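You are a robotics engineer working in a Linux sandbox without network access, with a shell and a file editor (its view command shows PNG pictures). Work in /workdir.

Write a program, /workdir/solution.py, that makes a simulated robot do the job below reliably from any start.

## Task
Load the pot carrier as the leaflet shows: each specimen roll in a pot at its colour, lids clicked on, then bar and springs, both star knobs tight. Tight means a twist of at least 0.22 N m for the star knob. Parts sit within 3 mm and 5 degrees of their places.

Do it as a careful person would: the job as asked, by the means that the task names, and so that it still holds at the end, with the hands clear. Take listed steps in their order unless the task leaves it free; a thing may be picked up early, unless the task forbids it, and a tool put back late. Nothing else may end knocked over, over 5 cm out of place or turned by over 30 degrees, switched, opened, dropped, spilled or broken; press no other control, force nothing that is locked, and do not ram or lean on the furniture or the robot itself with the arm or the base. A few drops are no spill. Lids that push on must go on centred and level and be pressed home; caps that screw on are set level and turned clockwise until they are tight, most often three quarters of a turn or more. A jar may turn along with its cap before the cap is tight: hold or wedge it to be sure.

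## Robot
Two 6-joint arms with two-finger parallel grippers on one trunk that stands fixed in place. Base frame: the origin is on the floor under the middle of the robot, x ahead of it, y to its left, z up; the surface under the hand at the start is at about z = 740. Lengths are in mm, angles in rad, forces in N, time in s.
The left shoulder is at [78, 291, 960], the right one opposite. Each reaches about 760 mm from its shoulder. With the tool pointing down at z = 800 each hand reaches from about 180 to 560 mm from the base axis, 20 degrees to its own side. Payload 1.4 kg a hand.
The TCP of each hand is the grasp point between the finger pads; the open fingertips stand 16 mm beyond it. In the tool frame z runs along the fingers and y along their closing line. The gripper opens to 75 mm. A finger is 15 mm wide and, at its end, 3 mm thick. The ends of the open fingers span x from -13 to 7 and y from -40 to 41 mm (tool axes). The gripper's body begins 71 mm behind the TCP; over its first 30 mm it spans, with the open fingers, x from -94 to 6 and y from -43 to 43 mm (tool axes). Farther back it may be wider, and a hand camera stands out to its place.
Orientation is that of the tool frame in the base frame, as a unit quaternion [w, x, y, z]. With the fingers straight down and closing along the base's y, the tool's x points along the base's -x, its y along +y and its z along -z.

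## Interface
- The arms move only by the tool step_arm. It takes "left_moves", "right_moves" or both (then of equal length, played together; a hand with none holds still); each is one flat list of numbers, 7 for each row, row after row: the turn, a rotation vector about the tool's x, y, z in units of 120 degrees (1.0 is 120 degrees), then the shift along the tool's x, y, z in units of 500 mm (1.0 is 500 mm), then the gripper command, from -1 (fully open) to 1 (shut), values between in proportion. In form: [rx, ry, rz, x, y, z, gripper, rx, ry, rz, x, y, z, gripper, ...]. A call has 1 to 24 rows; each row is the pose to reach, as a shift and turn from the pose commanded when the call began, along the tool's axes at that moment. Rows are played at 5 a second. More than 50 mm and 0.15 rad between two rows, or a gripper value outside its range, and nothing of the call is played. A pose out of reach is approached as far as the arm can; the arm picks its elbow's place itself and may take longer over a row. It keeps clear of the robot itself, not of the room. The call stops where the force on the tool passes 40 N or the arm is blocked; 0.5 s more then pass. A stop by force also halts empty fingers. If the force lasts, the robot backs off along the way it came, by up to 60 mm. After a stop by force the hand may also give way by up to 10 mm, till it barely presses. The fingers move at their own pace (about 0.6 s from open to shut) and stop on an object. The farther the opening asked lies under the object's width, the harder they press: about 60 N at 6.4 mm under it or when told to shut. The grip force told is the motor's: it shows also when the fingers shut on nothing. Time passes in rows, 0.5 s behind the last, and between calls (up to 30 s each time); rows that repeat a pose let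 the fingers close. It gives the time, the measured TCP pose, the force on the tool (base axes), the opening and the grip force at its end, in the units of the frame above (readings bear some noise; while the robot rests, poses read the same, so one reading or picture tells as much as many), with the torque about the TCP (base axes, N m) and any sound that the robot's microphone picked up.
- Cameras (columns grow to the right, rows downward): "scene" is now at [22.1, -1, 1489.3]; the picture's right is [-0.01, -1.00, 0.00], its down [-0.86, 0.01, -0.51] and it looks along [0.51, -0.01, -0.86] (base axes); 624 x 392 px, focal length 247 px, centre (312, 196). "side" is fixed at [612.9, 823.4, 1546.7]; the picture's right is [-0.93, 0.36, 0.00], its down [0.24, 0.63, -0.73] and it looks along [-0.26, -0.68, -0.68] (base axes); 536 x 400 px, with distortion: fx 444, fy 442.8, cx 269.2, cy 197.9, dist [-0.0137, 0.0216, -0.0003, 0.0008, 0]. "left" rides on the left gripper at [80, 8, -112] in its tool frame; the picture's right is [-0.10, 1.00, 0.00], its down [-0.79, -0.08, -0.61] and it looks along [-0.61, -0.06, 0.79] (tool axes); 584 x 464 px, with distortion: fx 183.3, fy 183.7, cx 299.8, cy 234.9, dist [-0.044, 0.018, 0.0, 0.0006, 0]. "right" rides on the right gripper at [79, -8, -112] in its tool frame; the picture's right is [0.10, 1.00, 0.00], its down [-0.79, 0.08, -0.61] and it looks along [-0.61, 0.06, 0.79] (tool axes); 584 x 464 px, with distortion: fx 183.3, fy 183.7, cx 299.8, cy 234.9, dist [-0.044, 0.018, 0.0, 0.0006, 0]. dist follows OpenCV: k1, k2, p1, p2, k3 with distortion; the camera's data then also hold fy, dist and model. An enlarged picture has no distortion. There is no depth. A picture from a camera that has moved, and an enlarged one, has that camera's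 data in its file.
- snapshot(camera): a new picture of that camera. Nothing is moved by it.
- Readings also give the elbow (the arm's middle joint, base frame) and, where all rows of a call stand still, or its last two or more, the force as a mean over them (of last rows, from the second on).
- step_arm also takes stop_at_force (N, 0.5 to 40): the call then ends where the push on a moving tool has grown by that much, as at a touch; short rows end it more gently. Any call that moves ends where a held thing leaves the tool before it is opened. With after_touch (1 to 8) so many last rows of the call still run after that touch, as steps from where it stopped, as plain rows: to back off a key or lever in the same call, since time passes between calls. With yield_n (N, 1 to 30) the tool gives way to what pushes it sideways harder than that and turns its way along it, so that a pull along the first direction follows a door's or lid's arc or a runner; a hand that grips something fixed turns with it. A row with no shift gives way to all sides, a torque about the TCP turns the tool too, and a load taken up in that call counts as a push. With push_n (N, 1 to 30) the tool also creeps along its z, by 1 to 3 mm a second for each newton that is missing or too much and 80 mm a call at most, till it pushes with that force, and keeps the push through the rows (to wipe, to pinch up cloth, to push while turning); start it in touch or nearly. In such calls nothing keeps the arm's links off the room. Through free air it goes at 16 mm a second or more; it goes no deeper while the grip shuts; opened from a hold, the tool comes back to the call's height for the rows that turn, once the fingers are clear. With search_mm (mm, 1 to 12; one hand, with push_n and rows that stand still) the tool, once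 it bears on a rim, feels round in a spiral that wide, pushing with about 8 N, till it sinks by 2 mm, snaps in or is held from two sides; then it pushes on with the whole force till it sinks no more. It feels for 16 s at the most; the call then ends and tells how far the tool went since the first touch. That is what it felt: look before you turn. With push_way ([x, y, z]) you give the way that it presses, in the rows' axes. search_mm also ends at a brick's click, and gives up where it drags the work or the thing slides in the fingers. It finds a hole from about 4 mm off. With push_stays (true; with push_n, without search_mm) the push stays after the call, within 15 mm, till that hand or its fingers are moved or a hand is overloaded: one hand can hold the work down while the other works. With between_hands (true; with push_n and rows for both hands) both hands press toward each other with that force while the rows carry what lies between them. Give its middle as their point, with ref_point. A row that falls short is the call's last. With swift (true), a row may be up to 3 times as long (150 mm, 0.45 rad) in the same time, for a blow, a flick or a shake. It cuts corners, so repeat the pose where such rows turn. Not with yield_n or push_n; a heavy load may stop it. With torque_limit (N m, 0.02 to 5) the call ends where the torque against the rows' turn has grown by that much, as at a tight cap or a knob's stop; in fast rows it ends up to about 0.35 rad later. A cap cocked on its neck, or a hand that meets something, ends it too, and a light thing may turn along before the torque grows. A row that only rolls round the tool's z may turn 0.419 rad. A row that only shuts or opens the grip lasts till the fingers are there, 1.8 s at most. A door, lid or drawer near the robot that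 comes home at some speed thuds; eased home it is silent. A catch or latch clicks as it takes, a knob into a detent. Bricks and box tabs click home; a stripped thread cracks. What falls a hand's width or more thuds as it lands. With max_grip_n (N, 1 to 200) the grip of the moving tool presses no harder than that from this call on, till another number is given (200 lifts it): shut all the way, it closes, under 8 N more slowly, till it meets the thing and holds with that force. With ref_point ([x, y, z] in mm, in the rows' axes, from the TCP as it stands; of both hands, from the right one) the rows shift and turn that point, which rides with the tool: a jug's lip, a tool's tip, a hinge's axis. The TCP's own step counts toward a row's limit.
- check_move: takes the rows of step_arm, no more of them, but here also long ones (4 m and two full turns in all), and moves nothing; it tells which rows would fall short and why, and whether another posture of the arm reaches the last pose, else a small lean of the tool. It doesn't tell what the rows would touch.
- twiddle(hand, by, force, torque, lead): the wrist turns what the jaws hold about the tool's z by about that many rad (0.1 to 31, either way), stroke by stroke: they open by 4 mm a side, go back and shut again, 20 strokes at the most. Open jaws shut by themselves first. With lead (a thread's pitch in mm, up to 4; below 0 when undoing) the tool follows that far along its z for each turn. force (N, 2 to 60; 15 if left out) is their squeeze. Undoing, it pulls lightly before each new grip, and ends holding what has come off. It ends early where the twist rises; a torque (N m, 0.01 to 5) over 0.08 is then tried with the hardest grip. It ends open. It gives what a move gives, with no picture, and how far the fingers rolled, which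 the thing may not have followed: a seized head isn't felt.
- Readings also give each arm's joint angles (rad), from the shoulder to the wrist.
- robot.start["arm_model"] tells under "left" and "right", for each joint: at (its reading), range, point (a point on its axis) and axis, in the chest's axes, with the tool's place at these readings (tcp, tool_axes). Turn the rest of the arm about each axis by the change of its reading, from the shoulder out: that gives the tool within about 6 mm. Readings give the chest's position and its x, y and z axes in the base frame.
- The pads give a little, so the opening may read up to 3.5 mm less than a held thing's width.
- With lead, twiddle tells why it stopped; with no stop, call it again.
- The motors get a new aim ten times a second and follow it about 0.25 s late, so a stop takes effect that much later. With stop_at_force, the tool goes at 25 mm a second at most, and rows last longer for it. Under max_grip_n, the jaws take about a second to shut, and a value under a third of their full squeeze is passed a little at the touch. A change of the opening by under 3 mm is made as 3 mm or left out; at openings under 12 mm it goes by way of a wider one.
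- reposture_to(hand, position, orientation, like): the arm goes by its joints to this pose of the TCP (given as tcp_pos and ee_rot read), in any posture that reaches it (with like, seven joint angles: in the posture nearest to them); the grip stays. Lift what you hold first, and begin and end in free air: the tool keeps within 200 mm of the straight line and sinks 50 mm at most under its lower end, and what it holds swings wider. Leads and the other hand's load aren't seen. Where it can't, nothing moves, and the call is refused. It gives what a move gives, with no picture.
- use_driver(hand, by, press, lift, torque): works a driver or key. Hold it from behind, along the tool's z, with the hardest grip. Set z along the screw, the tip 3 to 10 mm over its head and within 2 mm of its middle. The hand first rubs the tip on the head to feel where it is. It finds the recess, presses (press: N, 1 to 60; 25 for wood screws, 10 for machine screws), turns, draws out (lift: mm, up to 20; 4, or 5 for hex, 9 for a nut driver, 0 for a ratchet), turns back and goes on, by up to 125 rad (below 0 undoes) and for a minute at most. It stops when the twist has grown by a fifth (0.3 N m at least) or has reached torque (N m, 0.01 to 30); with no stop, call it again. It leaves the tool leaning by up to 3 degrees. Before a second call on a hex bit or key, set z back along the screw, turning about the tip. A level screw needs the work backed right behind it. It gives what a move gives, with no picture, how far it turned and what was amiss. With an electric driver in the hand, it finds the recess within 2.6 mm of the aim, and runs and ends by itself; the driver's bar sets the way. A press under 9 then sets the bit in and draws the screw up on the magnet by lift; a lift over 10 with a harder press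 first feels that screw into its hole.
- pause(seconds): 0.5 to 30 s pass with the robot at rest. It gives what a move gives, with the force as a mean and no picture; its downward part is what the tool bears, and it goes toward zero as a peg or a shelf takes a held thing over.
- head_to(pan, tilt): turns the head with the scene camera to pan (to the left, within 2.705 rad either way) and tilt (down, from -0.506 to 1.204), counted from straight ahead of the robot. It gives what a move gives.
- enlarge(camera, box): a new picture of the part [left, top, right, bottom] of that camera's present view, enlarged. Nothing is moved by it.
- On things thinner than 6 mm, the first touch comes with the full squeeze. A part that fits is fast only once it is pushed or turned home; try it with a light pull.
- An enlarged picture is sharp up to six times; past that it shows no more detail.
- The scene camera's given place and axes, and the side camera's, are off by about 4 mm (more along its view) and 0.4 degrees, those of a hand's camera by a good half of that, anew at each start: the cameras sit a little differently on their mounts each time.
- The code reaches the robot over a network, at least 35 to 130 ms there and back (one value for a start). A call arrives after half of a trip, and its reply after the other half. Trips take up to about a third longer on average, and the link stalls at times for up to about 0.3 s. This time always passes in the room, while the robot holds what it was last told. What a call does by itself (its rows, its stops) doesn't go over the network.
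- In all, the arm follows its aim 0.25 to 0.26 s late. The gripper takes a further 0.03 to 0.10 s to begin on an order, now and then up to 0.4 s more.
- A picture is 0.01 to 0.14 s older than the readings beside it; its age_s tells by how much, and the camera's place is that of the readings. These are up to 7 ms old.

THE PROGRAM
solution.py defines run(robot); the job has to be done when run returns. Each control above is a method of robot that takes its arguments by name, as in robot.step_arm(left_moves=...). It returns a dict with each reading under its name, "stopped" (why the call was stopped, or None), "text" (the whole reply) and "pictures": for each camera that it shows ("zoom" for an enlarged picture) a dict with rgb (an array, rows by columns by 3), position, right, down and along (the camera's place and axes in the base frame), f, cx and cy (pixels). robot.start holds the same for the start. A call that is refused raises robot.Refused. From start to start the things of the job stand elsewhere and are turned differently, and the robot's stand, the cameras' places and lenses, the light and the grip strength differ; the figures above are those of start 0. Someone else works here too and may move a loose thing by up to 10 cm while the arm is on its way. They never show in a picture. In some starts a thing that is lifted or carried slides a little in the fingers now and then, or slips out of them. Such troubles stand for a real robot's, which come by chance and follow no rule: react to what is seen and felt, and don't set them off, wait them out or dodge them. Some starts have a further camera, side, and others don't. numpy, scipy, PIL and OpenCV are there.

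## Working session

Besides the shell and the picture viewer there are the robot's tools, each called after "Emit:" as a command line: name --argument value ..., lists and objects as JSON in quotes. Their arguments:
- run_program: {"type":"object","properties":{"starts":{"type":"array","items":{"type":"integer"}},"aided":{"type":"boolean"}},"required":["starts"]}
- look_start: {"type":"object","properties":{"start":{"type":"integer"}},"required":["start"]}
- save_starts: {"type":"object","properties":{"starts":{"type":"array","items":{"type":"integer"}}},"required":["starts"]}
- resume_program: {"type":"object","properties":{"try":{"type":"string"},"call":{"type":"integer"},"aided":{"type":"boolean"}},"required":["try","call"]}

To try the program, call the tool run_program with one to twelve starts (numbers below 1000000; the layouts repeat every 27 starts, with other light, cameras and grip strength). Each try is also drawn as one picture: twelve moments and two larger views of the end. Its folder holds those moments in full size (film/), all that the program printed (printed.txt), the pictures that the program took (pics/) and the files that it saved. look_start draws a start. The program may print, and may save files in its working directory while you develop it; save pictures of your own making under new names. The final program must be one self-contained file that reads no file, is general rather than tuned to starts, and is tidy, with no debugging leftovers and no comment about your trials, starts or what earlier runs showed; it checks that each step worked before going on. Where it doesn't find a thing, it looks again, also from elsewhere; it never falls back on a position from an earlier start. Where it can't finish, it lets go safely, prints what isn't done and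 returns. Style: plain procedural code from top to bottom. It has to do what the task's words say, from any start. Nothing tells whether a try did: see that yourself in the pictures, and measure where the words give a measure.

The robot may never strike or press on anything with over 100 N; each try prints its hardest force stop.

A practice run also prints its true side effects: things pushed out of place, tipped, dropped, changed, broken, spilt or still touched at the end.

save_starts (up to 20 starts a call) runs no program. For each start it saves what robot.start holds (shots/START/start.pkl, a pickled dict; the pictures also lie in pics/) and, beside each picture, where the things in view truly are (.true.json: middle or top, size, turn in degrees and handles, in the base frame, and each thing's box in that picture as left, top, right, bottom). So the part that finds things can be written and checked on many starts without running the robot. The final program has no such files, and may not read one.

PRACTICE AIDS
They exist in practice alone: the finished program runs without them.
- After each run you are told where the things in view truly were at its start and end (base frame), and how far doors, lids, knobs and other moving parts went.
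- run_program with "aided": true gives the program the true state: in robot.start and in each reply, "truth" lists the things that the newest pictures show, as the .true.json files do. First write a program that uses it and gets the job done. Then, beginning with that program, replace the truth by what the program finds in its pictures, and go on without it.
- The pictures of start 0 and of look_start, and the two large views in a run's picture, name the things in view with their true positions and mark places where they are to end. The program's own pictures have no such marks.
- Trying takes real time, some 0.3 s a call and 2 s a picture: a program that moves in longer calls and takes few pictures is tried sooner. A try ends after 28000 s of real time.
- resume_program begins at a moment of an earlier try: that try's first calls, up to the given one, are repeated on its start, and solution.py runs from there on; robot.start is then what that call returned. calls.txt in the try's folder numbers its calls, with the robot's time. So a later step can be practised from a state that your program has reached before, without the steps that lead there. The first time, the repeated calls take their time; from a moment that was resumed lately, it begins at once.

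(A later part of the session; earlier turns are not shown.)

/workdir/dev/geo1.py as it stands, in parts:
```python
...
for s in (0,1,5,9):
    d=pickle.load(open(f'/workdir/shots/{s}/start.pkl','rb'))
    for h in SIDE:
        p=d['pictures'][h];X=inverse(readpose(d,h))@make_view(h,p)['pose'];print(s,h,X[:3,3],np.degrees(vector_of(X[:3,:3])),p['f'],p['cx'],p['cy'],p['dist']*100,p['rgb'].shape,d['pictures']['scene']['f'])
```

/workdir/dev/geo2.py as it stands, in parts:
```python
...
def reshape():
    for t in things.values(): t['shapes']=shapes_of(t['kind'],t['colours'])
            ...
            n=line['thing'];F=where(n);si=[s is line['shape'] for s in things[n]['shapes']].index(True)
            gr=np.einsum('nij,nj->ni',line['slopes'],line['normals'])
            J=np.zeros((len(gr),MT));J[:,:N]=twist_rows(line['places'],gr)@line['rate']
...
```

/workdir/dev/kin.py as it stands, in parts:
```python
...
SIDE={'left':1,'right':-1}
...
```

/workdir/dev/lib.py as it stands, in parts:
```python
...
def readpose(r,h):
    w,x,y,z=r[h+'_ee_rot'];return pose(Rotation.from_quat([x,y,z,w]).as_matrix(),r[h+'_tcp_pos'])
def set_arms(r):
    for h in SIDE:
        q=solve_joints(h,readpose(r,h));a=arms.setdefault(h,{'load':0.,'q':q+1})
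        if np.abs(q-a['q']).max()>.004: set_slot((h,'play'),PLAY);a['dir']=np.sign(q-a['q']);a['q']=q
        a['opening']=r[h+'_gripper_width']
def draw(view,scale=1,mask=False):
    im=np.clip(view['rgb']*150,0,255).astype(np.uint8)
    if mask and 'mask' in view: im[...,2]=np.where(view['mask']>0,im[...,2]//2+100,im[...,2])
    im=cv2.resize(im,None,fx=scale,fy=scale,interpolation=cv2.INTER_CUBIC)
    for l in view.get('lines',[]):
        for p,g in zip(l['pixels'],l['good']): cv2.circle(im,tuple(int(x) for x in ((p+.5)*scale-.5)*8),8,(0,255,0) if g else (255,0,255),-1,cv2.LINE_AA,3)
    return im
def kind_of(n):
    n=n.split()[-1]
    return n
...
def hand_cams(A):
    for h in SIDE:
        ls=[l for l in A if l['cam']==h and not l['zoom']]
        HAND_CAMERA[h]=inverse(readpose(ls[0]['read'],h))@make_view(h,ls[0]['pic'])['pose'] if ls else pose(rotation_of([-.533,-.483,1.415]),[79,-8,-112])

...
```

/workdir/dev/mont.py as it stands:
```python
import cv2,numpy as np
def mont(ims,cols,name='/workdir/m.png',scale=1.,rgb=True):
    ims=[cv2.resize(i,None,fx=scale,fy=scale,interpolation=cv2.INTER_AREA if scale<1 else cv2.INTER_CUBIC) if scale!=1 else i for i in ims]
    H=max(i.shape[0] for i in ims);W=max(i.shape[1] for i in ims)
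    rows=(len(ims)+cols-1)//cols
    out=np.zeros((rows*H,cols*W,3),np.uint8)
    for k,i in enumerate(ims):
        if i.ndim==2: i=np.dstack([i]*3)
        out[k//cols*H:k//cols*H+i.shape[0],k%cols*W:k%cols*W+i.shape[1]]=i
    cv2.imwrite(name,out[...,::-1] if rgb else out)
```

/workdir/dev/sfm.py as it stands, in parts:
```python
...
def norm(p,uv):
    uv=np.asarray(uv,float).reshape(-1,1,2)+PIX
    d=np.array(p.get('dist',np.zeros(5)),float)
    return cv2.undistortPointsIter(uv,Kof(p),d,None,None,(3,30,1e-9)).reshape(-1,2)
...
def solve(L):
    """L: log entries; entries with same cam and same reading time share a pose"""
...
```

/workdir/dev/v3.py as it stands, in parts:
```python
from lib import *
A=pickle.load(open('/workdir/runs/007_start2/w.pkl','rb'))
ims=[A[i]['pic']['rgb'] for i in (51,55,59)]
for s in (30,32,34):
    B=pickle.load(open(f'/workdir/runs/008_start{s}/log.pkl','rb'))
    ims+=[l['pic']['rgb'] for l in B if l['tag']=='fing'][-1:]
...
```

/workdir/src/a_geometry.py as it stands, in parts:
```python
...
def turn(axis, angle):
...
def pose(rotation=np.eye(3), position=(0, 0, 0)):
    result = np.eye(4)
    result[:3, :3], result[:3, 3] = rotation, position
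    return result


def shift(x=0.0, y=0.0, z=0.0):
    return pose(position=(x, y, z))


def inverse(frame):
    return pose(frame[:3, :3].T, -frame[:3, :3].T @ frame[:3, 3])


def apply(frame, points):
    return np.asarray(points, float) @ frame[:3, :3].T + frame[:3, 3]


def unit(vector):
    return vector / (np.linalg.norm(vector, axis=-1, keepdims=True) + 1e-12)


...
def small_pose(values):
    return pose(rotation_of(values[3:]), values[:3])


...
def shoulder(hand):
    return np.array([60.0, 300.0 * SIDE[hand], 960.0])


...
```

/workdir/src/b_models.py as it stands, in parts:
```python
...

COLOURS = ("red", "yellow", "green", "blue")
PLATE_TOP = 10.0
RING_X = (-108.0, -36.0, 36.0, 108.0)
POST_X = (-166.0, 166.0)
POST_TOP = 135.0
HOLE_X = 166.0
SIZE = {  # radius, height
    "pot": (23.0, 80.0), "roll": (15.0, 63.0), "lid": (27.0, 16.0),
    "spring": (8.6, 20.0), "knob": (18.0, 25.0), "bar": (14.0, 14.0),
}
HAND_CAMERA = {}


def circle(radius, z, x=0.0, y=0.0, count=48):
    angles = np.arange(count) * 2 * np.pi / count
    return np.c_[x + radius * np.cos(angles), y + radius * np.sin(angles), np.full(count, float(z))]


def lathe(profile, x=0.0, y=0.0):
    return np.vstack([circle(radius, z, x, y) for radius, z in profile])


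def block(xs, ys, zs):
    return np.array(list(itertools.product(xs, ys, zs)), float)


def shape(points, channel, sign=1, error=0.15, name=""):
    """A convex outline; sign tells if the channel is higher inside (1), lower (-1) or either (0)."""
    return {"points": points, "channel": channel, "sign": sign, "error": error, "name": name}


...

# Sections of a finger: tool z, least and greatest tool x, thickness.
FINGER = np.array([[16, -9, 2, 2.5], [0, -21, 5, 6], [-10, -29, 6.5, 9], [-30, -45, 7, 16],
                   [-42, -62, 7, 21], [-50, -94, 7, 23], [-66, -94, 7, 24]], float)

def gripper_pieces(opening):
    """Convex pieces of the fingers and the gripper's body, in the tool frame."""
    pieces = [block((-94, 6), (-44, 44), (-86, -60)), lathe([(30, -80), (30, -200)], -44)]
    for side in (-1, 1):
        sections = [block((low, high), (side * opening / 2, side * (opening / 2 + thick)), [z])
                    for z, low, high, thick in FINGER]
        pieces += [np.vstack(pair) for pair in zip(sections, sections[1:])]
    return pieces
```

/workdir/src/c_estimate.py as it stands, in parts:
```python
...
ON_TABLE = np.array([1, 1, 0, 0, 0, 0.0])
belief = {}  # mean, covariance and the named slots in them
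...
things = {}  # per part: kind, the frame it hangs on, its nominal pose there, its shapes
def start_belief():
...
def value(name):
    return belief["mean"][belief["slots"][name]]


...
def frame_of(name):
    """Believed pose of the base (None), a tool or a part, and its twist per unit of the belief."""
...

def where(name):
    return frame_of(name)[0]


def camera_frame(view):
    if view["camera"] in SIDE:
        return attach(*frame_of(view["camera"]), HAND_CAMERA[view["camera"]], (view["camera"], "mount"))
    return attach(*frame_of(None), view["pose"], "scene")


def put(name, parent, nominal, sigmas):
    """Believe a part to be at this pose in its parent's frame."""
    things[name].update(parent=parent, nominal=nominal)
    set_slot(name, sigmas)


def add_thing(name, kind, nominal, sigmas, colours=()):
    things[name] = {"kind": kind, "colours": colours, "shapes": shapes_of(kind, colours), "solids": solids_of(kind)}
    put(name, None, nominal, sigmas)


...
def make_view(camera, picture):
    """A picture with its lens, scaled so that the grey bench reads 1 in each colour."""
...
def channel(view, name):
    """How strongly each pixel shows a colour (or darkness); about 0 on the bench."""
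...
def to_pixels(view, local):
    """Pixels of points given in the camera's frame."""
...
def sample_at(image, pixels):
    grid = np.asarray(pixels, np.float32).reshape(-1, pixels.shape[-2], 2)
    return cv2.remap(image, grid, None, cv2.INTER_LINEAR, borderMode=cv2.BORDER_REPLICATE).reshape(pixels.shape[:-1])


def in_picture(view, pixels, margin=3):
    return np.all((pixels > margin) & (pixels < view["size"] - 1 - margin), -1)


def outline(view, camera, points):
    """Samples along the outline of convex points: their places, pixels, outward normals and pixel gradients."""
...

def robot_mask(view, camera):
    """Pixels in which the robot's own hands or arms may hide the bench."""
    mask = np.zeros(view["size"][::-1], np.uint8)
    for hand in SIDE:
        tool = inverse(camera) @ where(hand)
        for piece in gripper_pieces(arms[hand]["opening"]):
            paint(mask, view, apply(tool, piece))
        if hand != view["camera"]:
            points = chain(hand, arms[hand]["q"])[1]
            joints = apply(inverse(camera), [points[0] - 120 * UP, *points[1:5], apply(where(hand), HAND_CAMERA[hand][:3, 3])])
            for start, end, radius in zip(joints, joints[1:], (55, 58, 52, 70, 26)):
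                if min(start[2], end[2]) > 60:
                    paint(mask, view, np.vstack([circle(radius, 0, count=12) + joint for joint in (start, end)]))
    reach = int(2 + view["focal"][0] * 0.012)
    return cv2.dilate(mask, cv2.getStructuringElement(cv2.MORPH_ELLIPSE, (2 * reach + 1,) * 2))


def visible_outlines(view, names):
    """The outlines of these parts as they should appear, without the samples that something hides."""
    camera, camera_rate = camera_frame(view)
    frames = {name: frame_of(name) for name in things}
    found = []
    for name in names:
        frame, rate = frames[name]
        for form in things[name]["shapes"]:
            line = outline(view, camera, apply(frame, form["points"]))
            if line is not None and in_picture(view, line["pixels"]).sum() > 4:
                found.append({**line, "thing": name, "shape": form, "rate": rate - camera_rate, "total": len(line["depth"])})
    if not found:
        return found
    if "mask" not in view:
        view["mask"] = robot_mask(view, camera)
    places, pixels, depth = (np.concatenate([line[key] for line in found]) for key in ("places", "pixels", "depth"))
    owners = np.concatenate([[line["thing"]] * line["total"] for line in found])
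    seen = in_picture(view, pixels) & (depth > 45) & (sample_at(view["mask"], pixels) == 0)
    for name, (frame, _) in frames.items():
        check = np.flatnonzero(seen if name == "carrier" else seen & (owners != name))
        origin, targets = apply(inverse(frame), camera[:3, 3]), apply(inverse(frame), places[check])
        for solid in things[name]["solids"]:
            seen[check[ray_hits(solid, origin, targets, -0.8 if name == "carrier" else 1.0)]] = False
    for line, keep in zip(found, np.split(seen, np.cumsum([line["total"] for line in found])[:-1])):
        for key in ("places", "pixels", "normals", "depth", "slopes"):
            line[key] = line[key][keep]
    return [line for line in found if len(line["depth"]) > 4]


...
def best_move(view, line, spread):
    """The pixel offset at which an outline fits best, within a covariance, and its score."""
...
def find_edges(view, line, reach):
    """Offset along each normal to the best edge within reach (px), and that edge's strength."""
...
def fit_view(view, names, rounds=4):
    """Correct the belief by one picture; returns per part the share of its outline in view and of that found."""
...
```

View /workdir/m.png

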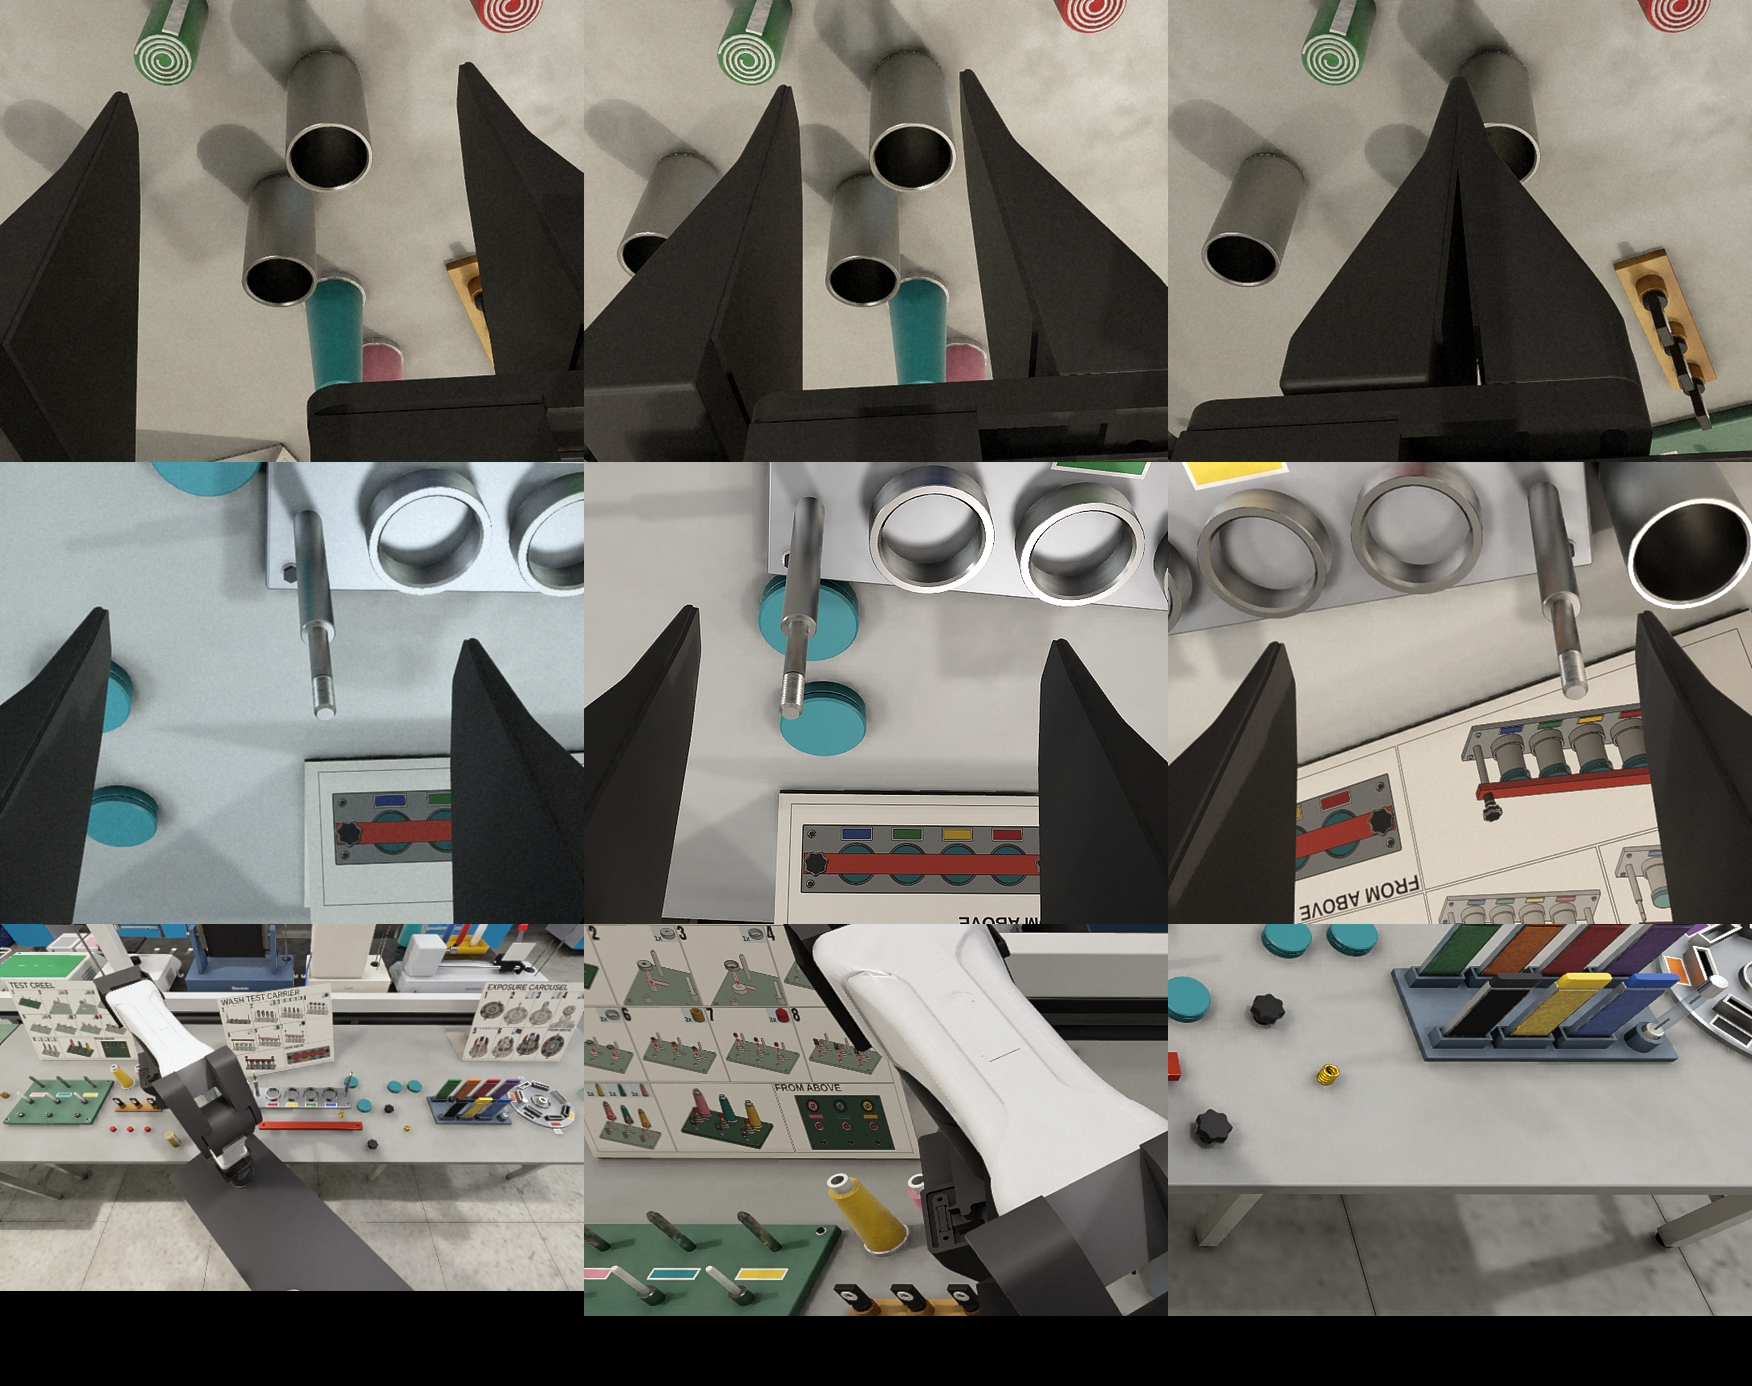

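```bash
cd /workdir && python - <<'E'
s=open('src/b_models.py').read()
a=s.index('COLOURS =');b=s.index('def circle')
s=s[:a]+'''COLOURS = ("red", "yellow", "green", "blue")
PLATE_TOP, RING_TOP, POST_SHOULDER, POST_TOP = 12.0, 30.0, 98.0, 144.0
RING_X = (-108.0, -36.0, 36.0, 108.0)
POST_X = (-165.0, 165.0)
LABEL_Y = -42.0
SIZE = {  # radius, height
    "pot": (23.0, 80.0), "roll": (15.4, 63.0), "lid": (27.0, 16.0),
    "spring": (8.6, 20.0), "knob": (17.5, 25.0), "bar": (14.0, 14.0),
}
HAND_CAMERA = {}


'''+s[b:]
a=s.index('def shape(');b=s.index('# Sections of a finger')
s=s[:a]+'''def shape(points, channel, sign=1, error=0.15):
    """A convex outline; sign tells if the channel is higher inside (1), or may be higher on either side (0)."""
    return {"points": points, "channel": channel, "sign": sign, "error": error}


def shapes_of(kind, colours):
    """The outlines by which a part is seen, in its own frame; the first is the one that it is searched by."""
    if kind == "carrier":
        labels = [block((x - 20, x + 20), (LABEL_Y - 7, LABEL_Y + 7), [PLATE_TOP + 0.1]) for x in RING_X]
        post = [(4, POST_SHOULDER), (4, POST_TOP - 1.3), (2.7, POST_TOP)]
        return ([shape(label, colour) for label, colour in zip(labels, colours)]
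                + [shape(circle(4.35, 14, x, y), "dark", 1, 0.3) for x in (-172, 172) for y in (-41, 28)]
                + [shape(circle(radius, 29.7, x), "dark", 0, 0.3) for x in RING_X for radius in (25.2, 28.8)]
                + [shape(lathe(post, x), "dark", 0, 0.2) for x in POST_X])
    if kind == "bar":
        return ([shape(block((-182, 182), (-14, 14), (0, 14)), "red")]
                + [shape(circle(5, 14, x), "dark") for x in POST_X])
    if kind == "pot":
        return [shape(circle(20.2, 78.7), "dark"), shape(lathe([(22.9, 0.3), (22.9, 79.6)]), "dark", 0, 0.3)]
    if kind == "lid":
        return [shape(lathe([(27, 0.7), (27, 14.6), (25.8, 16)]), "teal")]
    if kind == "roll":
        return [shape(lathe([(15.2, 0), (15.2, 62.6)]), colours[0], 1, 0.5)]
    if kind == "spring":
        return [shape(lathe([(8.6, 1.6), (8.6, 18.4)]), "yellow", 1, 0.3)]
    return [shape(lathe([(16.9, 14.5), (16.9, 24)]), "dark", 1, 0.8)]


def solids_of(kind):
    """Upright cylinders (x, y, radius, bottom, top) and boxes (low corner, high corner) that fill a part."""
    if kind == "carrier":
        return ([(x, 0, 29, PLATE_TOP, RING_TOP) for x in RING_X]
                + [(x, 0, 7, PLATE_TOP, POST_SHOULDER) for x in POST_X]
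                + [(x, 0, 4, POST_SHOULDER, POST_TOP) for x in POST_X] + [((-185, -55, 0), (185, 38, PLATE_TOP))])
    if kind == "bar":
        return [((-182, -14, 0), (182, 14, 14))]
    if kind == "knob":
        return [(0, 0, 10, 0, 14), (0, 0, 18, 14, 25)]
    return [(0, 0, SIZE[kind][0], 0, SIZE[kind][1])]


'''+s[b:]
open('src/b_models.py','w').write(s)
E
cd dev && cat > fing.py <<'E'
from lib import *
D=[]
for s in (30,32,34,38,45,50):
    B=pickle.load(open(f'/workdir/runs/008_start{s}/log.pkl','rb'))
    for h in SIDE:
        ls=[l for l in B if l['cam']==h]
        if not ls: continue
        X=np.mean([inverse(readpose(l['read'],h))@make_view(h,l['pic'])['pose'] for l in ls],0)
        D+=[((s,h),X,make_view(h,l['pic']),l['read'][h+'_gripper_width']) for l in ls if l['tag']=='fing']
A=pickle.load(open('/workdir/runs/007_start2/w.pkl','rb'))
X=inverse(readpose(A[50]['read'],'left'))@make_view('left',A[50]['pic'])['pose']
D+=[((2,'left'),X,make_view('left',A[i]['pic']),A[i]['read']['left_gripper_width']) for i in (51,53,55)]
nz=len(D)
for s in range(27):
    d=pickle.load(open(f'/workdir/shots/{s}/start.pkl','rb'))
    for h in SIDE:
        v=make_view(h,d['pictures'][h]);D.append(((s,h),inverse(readpose(d,h))@v['pose'],v,75.))
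keys=sorted({d[0] for d in D});M={k:np.zeros(6) for k in keys}
P=np.array([[0,0,16],[0,2.5,16],[-12,0,14],[-29,0,-10],[5,6,0],[5,0,0.]]);P0=P.copy()
SG=np.array([[2,.3,.1],[2,1,.3],[4,.3,2],[5,1,.01],[2,2,.01],[.01,.01,.01]])
def pts(P,w,side): return P*[1,side,1]+[0,side*w/2,0]
for it,slack in enumerate((3,3,2,2,1.5,1,.7,.5,.4,.3,.2,.2)):
    n=6*len(keys);H=np.zeros((n+P.size,)*2);b=np.zeros(n+P.size);R=[]
    for k,X,v,w in D:
        C=X@small_pose(M[k]);v['lines']=[]
        for side in(-1,1):
            Q=pts(P,w,side);l=outline(v,C,Q);l['shape']=shape(Q,'dark');pm=v['focal'][0]/l['depth']
            l['pixels']=l['pixels']-.5*l['normals']
            gr=np.einsum('nij,nj->ni',l['slopes'],l['normals']);J=np.zeros((len(gr),len(b)));i=6*keys.index(k)
            J[:,i:i+3]=-gr@X[:3,:3];J[:,i+3:i+6]=-np.cross(l['places']-C[:3,3],gr)@C[:3,:3]
            for m,p in enumerate(l['places']):
                best=min((np.linalg.norm(Q[a]+t*(Q[c]-Q[a])-p),a,c,t) for a in range(len(Q)) for c in range(a) for t in [np.clip((p-Q[a])@(Q[c]-Q[a])/np.sum((Q[c]-Q[a])**2),0,1)])
                _,a,c,t=best;J[m,n+3*a:n+3*a+3]+=(1-t)*gr[m]*[1,side,1];J[m,n+3*c:n+3*c+3]+=t*gr[m]*[1,side,1]
            noise=np.hypot(.3,.15*pm);sl=np.hypot(noise,slack*pm)
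            o,s=find_edges(v,l,3*sl+.5);ok=s>.2;l['good']=ok&(abs(o)<2.5*noise);v['lines'].append(l)
            wt=ok/(1+(o/1.5/sl)**2)**2/noise**2*8/len(o);H+=J.T*wt@J;b+=J.T@(wt*o)
            if pm[0]>3:R+=list((o/pm)[ok])
    x=np.r_[np.ravel([M[k] for k in keys]),(P-P0).ravel()];sg=np.r_[np.tile([2.5,2.5,2.5,.004,.004,.004],len(keys)),SG.ravel()]
    x+=np.linalg.solve(H+np.diag(sg**-2),b-x/sg**2)
    for j,k in enumerate(keys): M[k]=x[6*j:6*j+6]
    P=P0+x[n:].reshape(-1,3)
print(P,np.percentile(R,[5,25,50,75,95]))
for h in SIDE:
    m=np.array([M[k] for k in keys if k[1]==h]);print(h,m.mean(0),m.std(0),M[2,h])
mont([draw(d[2])[30:330] for d in D[0:nz:3]+D[nz-1:nz]],2,scale=1.4)
E
python fing.py
```

```text
[[  5.39  -0.05  16.03]
 [  6.13   2.72  15.89]
 [ -7.09   0.15  16.76]
 [-31.28   0.98 -10.  ]
 [  1.29   9.77  -0.  ]
 [  5.     0.     0.  ]] [-0.3  -0.11 -0.    0.08  0.2 ]
left [ 0.21  0.25  0.57 -0.   -0.   -0.  ] [1.37 1.13 3.1  0.   0.   0.  ] [-0.42  1.08 -1.76 -0.    0.   -0.  ]
right [-0.44 -0.7   0.57  0.   -0.    0.  ] [1.37 1.56 2.97 0.   0.   0.  ] [-1.85 -4.87 -1.87  0.   -0.    0.  ]
```

View /workdir/m.png

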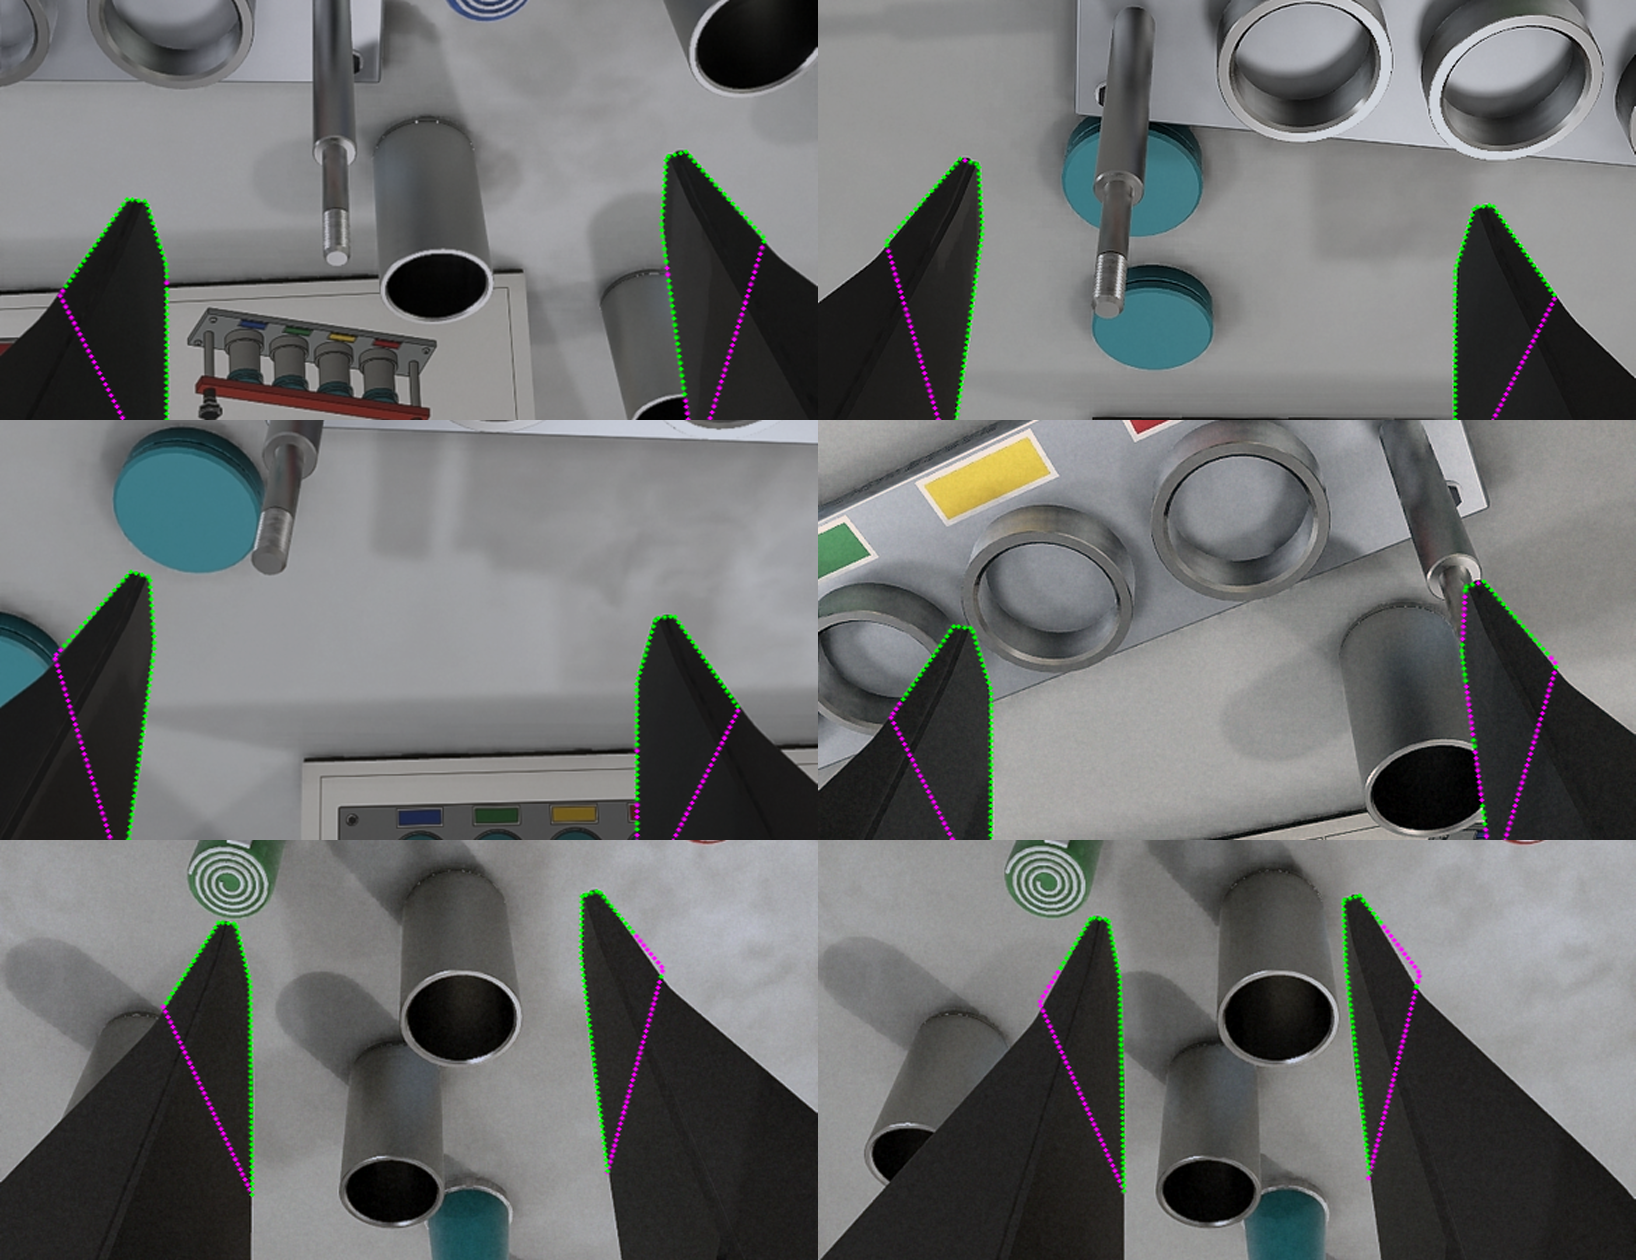

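```bash
cd /workdir && python - <<'E'
s=open('src/b_models.py').read()
a=s.index('FINGER = ');b=s.index('def gripper_pieces')
s=s[:a]+'''FINGER = np.array([[16, -7, 6, 3], [0, -22, 6, 9], [-10, -31, 7, 14], [-30, -47, 7, 21],
                   [-42, -62, 7, 23], [-50, -94, 7, 24], [-66, -94, 7, 24]], float)


'''+s[b:]
s=s.replace('''    if kind == "bar":
        return ([shape(block''','''    if kind == "fingertips":
        tip = np.array([[5.4, 37.45, 16], [6.1, 40.2, 15.9], [-7.1, 37.65, 16.8], [-31.3, 38.5, -10], [1.3, 47.3, 0]])
        return [shape(tip * [1, side, 1], "dark") for side in (-1, 1)]
    if kind == "bar":
        return ([shape(block''')
s=s.replace('''    if kind == "bar":
        return [((-182''','''    if kind == "fingertips":
        return []
    if kind == "bar":
        return [((-182''')
open('src/b_models.py','w').write(s)
s=open('src/c_estimate.py').read()
s=s.replace('''                found.append({**line,''','''                line["pixels"] -= 0.5 * form["sign"] * line["normals"]  # blur makes a dark or coloured patch look smaller
                found.append({**line,''')
open('src/c_estimate.py','w').write(s)
E
cat > src/d_search.py <<'E'
# ----------------------------------------------------------------------------
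# Searching the bench for parts whose place is not known
# ----------------------------------------------------------------------------

CELL = 3.0
BENCH = np.stack(np.meshgrid(np.arange(120, 1000, CELL), np.arange(-780, 900, CELL), indexing="ij"), -1)
SPOT = {"pot": (20, 79), "lid": (27, 10), "roll": (17, 35), "spring": (9, 10), "knob": (17, 20)}  # radius, height


def from_above(views, name, height):
    """A channel of these pictures, laid out on the bench's grid at a height over it; NaN where none shows it."""
    cells = np.dstack([BENCH, np.full(BENCH.shape[:2], TABLE + height)])
    total, weight = np.zeros(BENCH.shape[:2]), np.zeros(BENCH.shape[:2])
    for view in views:
        local = apply(inverse(camera_frame(view)[0]), cells)
        pixels = to_pixels(view, local)
        seen = in_picture(view, pixels) & (local[..., 2] > 45) & (sample_at(robot_mask(view), pixels) == 0)
        total += seen * view["focal"][0] ** 4 * sample_at(channel(view, name), pixels)
        weight += seen * view["focal"][0] ** 4
    return np.where(weight > 0, total / np.maximum(weight, 1), np.nan).astype(np.float32)


def spots(views, name, radius, height, least=0.04, count=40):
    """Places where a channel shows a patch of about this radius, the clearest first."""
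    image = from_above(views, name, height)
    known = np.isfinite(image).astype(np.float32)
    inner, outer = (cv2.GaussianBlur(np.nan_to_num(image), (0, 0), width * radius / CELL)
                    / np.maximum(cv2.GaussianBlur(known, (0, 0), width * radius / CELL), 0.01) for width in (0.55, 1.3))
    strength = (inner - outer) * known
    peaks = (strength > least) & (strength == cv2.dilate(strength, np.ones((5, 5))))
    return BENCH[peaks][np.argsort(-strength[peaks])[:count]]


def on_bench(place, yaw=0.0):
    return pose(turn(2, yaw), [place[0], place[1], TABLE])


def carrier_guesses(views):
    """Poses and label colours for which three or four coloured patches stand in a row like the labels."""
    patches = [(colour, place) for colour in COLOURS for place in spots(views, colour, 10, PLATE_TOP, 0.03, 20)]
    guesses = []
    for (_, first), (_, second) in itertools.permutations(patches, 2):
        span, along = np.linalg.norm(second - first), unit(second - first)
        steps = round(span / 72)
        if steps not in (2, 3) or abs(span - 72 * steps) > 9 or along[0] * first[1] - along[1] * first[0] < 0:
            continue
        for start in range(4 - steps):
            slots = (first + second) / 2 + np.outer(np.arange(4) - start - steps / 2, 72 * along)
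            nearest = [min((np.linalg.norm(place - slot), colour) for colour, place in patches) for slot in slots]
            colours = [colour if miss < 9 else None for miss, colour in nearest]
            absent = [colour for colour in COLOURS if colour not in colours]
            if len(absent) == colours.count(None) < 2:
                frame = on_bench(slots.mean(0), np.arctan2(along[1], along[0])) @ shift(y=-LABEL_Y)
                guesses.append((len(absent), frame, [colour or absent[0] for colour in colours]))
    return [guess[1:] for guess in sorted(guesses, key=lambda guess: guess[0])[:12]]


def bar_guesses(views):
    """The poses at which a red strip as long as the bar stands out most."""
    image = np.nan_to_num(from_above(views, "red", 10))
    offsets = np.stack(np.meshgrid(*[np.arange(-68, 69) * CELL] * 2, indexing="ij"), -1)
    best = []
    for yaw in np.radians(np.arange(-180, 0, 2)):
        along, across = np.abs(offsets @ turn(2, yaw)[:2, :2]).transpose(2, 0, 1)
        inside, around = (along < 182) & (across < 14), (along < 200) & (across < 30)
        kernel = (inside / inside.sum() - 0.7 * (around & ~inside) / (around & ~inside).sum()).astype(np.float32)
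        strength = cv2.filter2D(np.minimum(image, 0.35), -1, kernel, borderType=cv2.BORDER_CONSTANT)
        best.append((strength.max(), on_bench(BENCH.reshape(-1, 2)[strength.argmax()], yaw)))
    return [(frame, ()) for _, frame in sorted(best, key=lambda entry: -entry[0])[:2]]


def slide_to_fit(views, name):
    """Slide a part over the bench to where its first outline fits best; returns that fit's score and pose."""
    best = 0.0, where(name)
    for view in views:
        for line in visible_outlines(view, [name]):
            if line["shape"] is things[name]["shapes"][0] and len(line["depth"]) > 0.5 * line["total"]:
                slope = line["slopes"].mean(0)[:2].T
                move, score = best_move(view, line, slope @ slope.T * 6.0**2)
                score *= min(1.0, 0.55 + 0.5 * len(line["depth"]) / line["total"]) * (0.9 if view["focal"][0] < 400 else 1)
                if score > best[0]:
                    best = score, shift(*np.linalg.solve(slope, move)) @ where(name)
    return best


def try_guess(views, name, frame):
    """Fit a part to the pictures from a guessed pose; returns the share of its outline that is found."""
    put(name, None, frame, ON_TABLE * 5 + [0, 0, 0, 0, 0, 0.03 * (things[name]["kind"] in ("bar", "carrier"))])
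    shares = np.array([fit_view(view, [name])[name] for view in views])
    return shares.prod(1).sum() / max(shares[:, 0].sum(), 0.6)


def search(views, name, kind, colours=()):
    """Look for a part in pictures taken from one place; it joins the known things if it is found."""
    before = belief["mean"].copy(), belief["cov"].copy()
    add_thing(name, kind, np.eye(4), np.zeros(6), colours)
    if kind in SPOT:
        scored = []
        for place in spots(views, things[name]["shapes"][0]["channel"], *SPOT[kind]):
            put(name, None, on_bench(place), np.zeros(6))
            if stands_free(name):
                scored.append(slide_to_fit(views, name))
        guesses = [(frame, colours) for score, frame in sorted(scored, key=lambda entry: -entry[0])[:3] if score > 0.2]
        if DEBUG: print(name,[(round(float(s),2),f[:2,3].round().tolist()) for s,f in sorted(scored, key=lambda entry: -entry[0])[:3]])
    else:
        guesses = carrier_guesses(views) if kind == "carrier" else bar_guesses(views)
    before = belief["mean"].copy(), belief["cov"].copy()
    for frame, labels in guesses:
        add_thing(name, kind, frame, np.zeros(6), labels)
        share = try_guess(views, name, frame)
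        if DEBUG: print('   share',name,round(share,2))
        if share > (0.4 if kind == "roll" else 0.7) and stands_free(name):
            return True
        belief["mean"], belief["cov"] = before[0].copy(), before[1].copy()
    del things[name]
    return False


def stands_free(name):
    """Whether a part is within the arms' range and does not stand inside another."""
    place = where(name)[:3, 3]
    if min(np.linalg.norm((place - shoulder(hand))[:2]) for hand in SIDE) > 820:
        return False
    return all(solid_distance(solid, apply(inverse(where(other)), [place + 6 * UP]))[0] > 0.5 * SIZE.get(things[name]["kind"], (0,))[0]
               for other in things if other != name for solid in things[other]["solids"])


def solid_distance(solid, points):
    """Signed distance of points from a solid, all in the solid's frame."""
    if len(solid) == 2:
        beyond = np.maximum(solid[0] - points, points - solid[1])
    else:
        x, y, radius, bottom, top = solid
        beyond = np.stack([np.hypot(points[..., 0] - x, points[..., 1] - y) - radius,
                           np.maximum(bottom - points[..., 2], points[..., 2] - top)], -1)
    return np.sqrt(np.square(np.maximum(beyond, 0)).sum(-1)) + np.minimum(beyond.max(-1), 0)
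E
python - <<'E'
s=open('/workdir/src/c_estimate.py').read()
s=s.replace('''def robot_mask(view, camera):
    """Pixels in which the robot's own hands or arms may hide the bench."""
    mask = np.zeros(view["size"][::-1], np.uint8)
''','''def robot_mask(view):
    """Pixels in which the robot's own hands or arms may hide the bench."""
    if "mask" in view:
        return view["mask"]
    camera, mask = camera_frame(view)[0], np.zeros(view["size"][::-1], np.uint8)
''')
s=s.replace('''    return cv2.dilate(mask, cv2.getStructuringElement(cv2.MORPH_ELLIPSE, (2 * reach + 1,) * 2))''','''    view["mask"] = cv2.dilate(mask, cv2.getStructuringElement(cv2.MORPH_ELLIPSE, (2 * reach + 1,) * 2))
    return view["mask"]''')
s=s.replace('''    if "mask" not in view:
        view["mask"] = robot_mask(view, camera)
''','').replace('sample_at(view["mask"], pixels)','sample_at(robot_mask(view), pixels)')
s=s.replace('''    frames = {name: frame_of(name) for name in things}
    found = []
    for name in names:
        frame, rate = frames[name]
''','''    found = []
    for name in names:
        frame, rate = frame_of(name)
''').replace('''    for name, (frame, _) in frames.items():
        check = np.flatnonzero(seen if name == "carrier" else seen & (owners != name))
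''','''    for name in things:
        frame, check = where(name), np.flatnonzero(seen if name == "carrier" else seen & (owners != name))
''')
s=s.replace('''def where(name):
    return frame_of(name)[0]
''','''def where(name):
    if name in things:
        return where(things[name]["parent"]) @ things[name]["nominal"] @ small_pose(value(name))
    return np.eye(4) if name is None else frame_of(name)[0]
''')
open('/workdir/src/c_estimate.py','w').write(s)
E
cd dev && echo "DEBUG=False" >> lib.py && cat > det.py <<'E'
from lib import *
import lib
lib.DEBUG=len(sys.argv)>2
ims=[]
ORDER=[('carrier','carrier',()),('bar','bar',())]+[(f'pot{k}','pot',()) for k in range(4)]+[(f'lid{k}','lid',()) for k in range(4)]+[(c,'roll',(c,)) for c in COLOURS]+[(f'spring{k}','spring',()) for k in range(2)]+[(f'knob{k}','knob',()) for k in range(2)]
for s in eval(sys.argv[1]):
    A=pickle.load(open(f'/workdir/runs/008_start{s}/log.pkl','rb'));t=time.time()
    start_belief();hand_cams(A);set_arms(A[0]['read'])
    V=[make_view('scene',l['pic']) for l in A[:7]]
    out=[]
    for n,k,c in ORDER:
        if not search(V,n,k,c): out.append(n+' MISSING');continue
        p=where(n)[:2,3]
        if k=='carrier': out.append(f"{p} {things[n]['colours']}");continue
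        d=min(np.linalg.norm(p-t['centre'][:2]) for t in A[0]['truth'] if kind_of(t['name'])==k)
        out.append(f'{n} {d:.0f}')
    print(s,round(time.time()-t),' '.join(out))
E
python det.py "[30,32,34,38,45,50]"; python det.py "[32]" 1
```

```text
30 8 [ 551.29 -104.47] ['red', 'yellow', 'green', 'blue'] bar 4 pot0 5 pot1 6 pot2 6 pot3 5 lid0 6 lid1 6 lid2 5 lid3 5 red 5 yellow 860 green 800 blue 5 spring0 5 spring1 5 knob0 68 knob1 4
32 8 [599.55 -54.35] ['red', 'yellow', 'green', 'blue'] bar 3 pot0 6 pot1 8 pot2 4 pot3 6 lid0 8 lid1 7 lid2 7 lid3 6 red 953 yellow 879 green 810 blue 6 spring0 5 spring1 5 knob0 6 knob1 186
34 6 [430.86 417.77] ['red', 'yellow', 'green', 'blue'] bar 10 pot0 527 pot1 318 pot2 MISSING pot3 MISSING lid0 11 lid1 12 lid2 12 lid3 12 red MISSING yellow 814 green 757 blue 886 spring0 10 spring1 10 knob0 8 knob1 681
38 8 [ 549.12 -105.13] ['red', 'yellow', 'green', 'blue'] bar 5 pot0 7 pot1 7 pot2 7 pot3 8 lid0 9 lid1 7 lid2 6 lid3 7 red 769 yellow 6 green 704 blue 5 spring0 7 spring1 7 knob0 5 knob1 217
45 8 [ 599.35 -107.51] ['red', 'yellow', 'green', 'blue'] bar 6 pot0 7 pot1 7 pot2 8 pot3 10 lid0 10 lid1 11 lid2 9 lid3 8 red 911 yellow 895 green 5 blue 6 spring0 9 spring1 8 knob0 124 knob1 8
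50 7 [456.74 386.97] ['red', 'yellow', 'green', 'blue'] bar 4 pot0 3 pot1 1 pot2 453 pot3 273 lid0 5 lid1 4 lid2 5 lid3 5 red MISSING yellow 835 green MISSING blue MISSING spring0 5 spring1 5 knob0 125 knob1 322
   share carrier 1.0
   share bar 1.0
pot0 [(1.0, [542.0, 328.0]), (1.0, [750.0, 159.0]), (1.0, [413.0, 175.0])]
   share pot0 1.0
pot1 [(1.0, [750.0, 158.0]), (1.0, [413.0, 175.0]), (1.0, [564.0, 246.0])]
   share pot1 1.0
pot2 [(1.0, [413.0, 175.0]), (1.0, [564.0, 246.0]), (0.89, [436.0, -322.0])]
   share pot2 1.0
pot3 [(1.0, [564.0, 246.0]), (0.89, [436.0, -322.0]), (0.87, [394.0, -482.0])]
   share pot3 1.0
lid0 [(0.99, [635.0, -480.0]), (0.99, [748.0, -206.0]), (0.99, [572.0, -386.0])]
   share lid0 1.0
lid1 [(0.99, [748.0, -206.0]), (0.99, [572.0, -386.0]), (0.8, [667.0, -218.0])]
   share lid1 1.0
lid2 [(0.99, [572.0, -386.0]), (0.8, [668.0, -215.0]), (0.6, [675.0, 460.0])]
   share lid2 1.0
lid3 [(0.8, [667.0, -218.0]), (0.6, [675.0, 460.0]), (0.46, [713.0, 487.0])]
   share lid3 0.98
red [(0.8, [632.0, -778.0]), (0.73, [632.0, -704.0]), (0.62, [595.0, -661.0])]
   share red 0.58
yellow [(0.72, [546.0, -707.0]), (0.64, [684.0, 648.0]), (0.61, [529.0, 422.0])]
   share yellow 0.53
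green [(0.54, [636.0, -635.0]), (0.46, [599.0, -598.0]), (0.42, [545.0, 172.0])]
   share green 0.62
blue [(0.56, [482.0, 213.0]), (0.56, [543.0, -779.0]), (0.34, [508.0, -725.0])]
   share blue 0.71
spring0 [(1.0, [368.0, -413.0]), (1.0, [478.0, -264.0]), (0.66, [611.0, 740.0])]
   share spring0 1.0
spring1 [(1.0, [478.0, -264.0]), (0.67, [611.0, 740.0]), (0.6, [513.0, -658.0])]
   share spring1 1.0
knob0 [(0.9, [474.0, -349.0]), (0.9, [429.0, -526.0]), (0.79, [541.0, 166.0])]
   share knob0 0.99
knob1 [(0.89, [429.0, -523.0]), (0.78, [538.0, 169.0]), (0.69, [556.0, 483.0])]
   share knob1 0.97
32 7 [599.55 -54.35] ['red', 'yellow', 'green', 'blue'] bar 3 pot0 6 pot1 8 pot2 4 pot3 6 lid0 8 lid1 7 lid2 7 lid3 6 red 953 yellow 879 green 810 blue 6 spring0 5 spring1 5 knob0 6 knob1 186
```

```bash
cd /workdir/dev && cat > v4.py <<'E'
from lib import *
ims=[]
for s in (30,32,38,45):
    A=pickle.load(open(f'/workdir/runs/008_start{s}/log.pkl','rb'))
    V=[make_view('scene',l['pic']) for l in A[1:7]]
    for t in A[0]['truth']:
        if 'roll' not in t['name']: continue
        v=max(V,key=lambda v:min(np.min(p:=to_pixels(v,apply(inverse(v['pose']),t['centre']))),np.min(v['size']-p)))
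        p=to_pixels(v,apply(inverse(v['pose']),t['centre']))
        ims.append(cv2.getRectSubPix(draw(v),(90,90),tuple(p)))
        ims.append(cv2.getRectSubPix((channel(v,t['name'].split()[0])*500).clip(0,255).astype(np.uint8),(90,90),tuple(p)))
mont(ims,8,scale=2.5)
E
python v4.py
```

```text
(no output)
```

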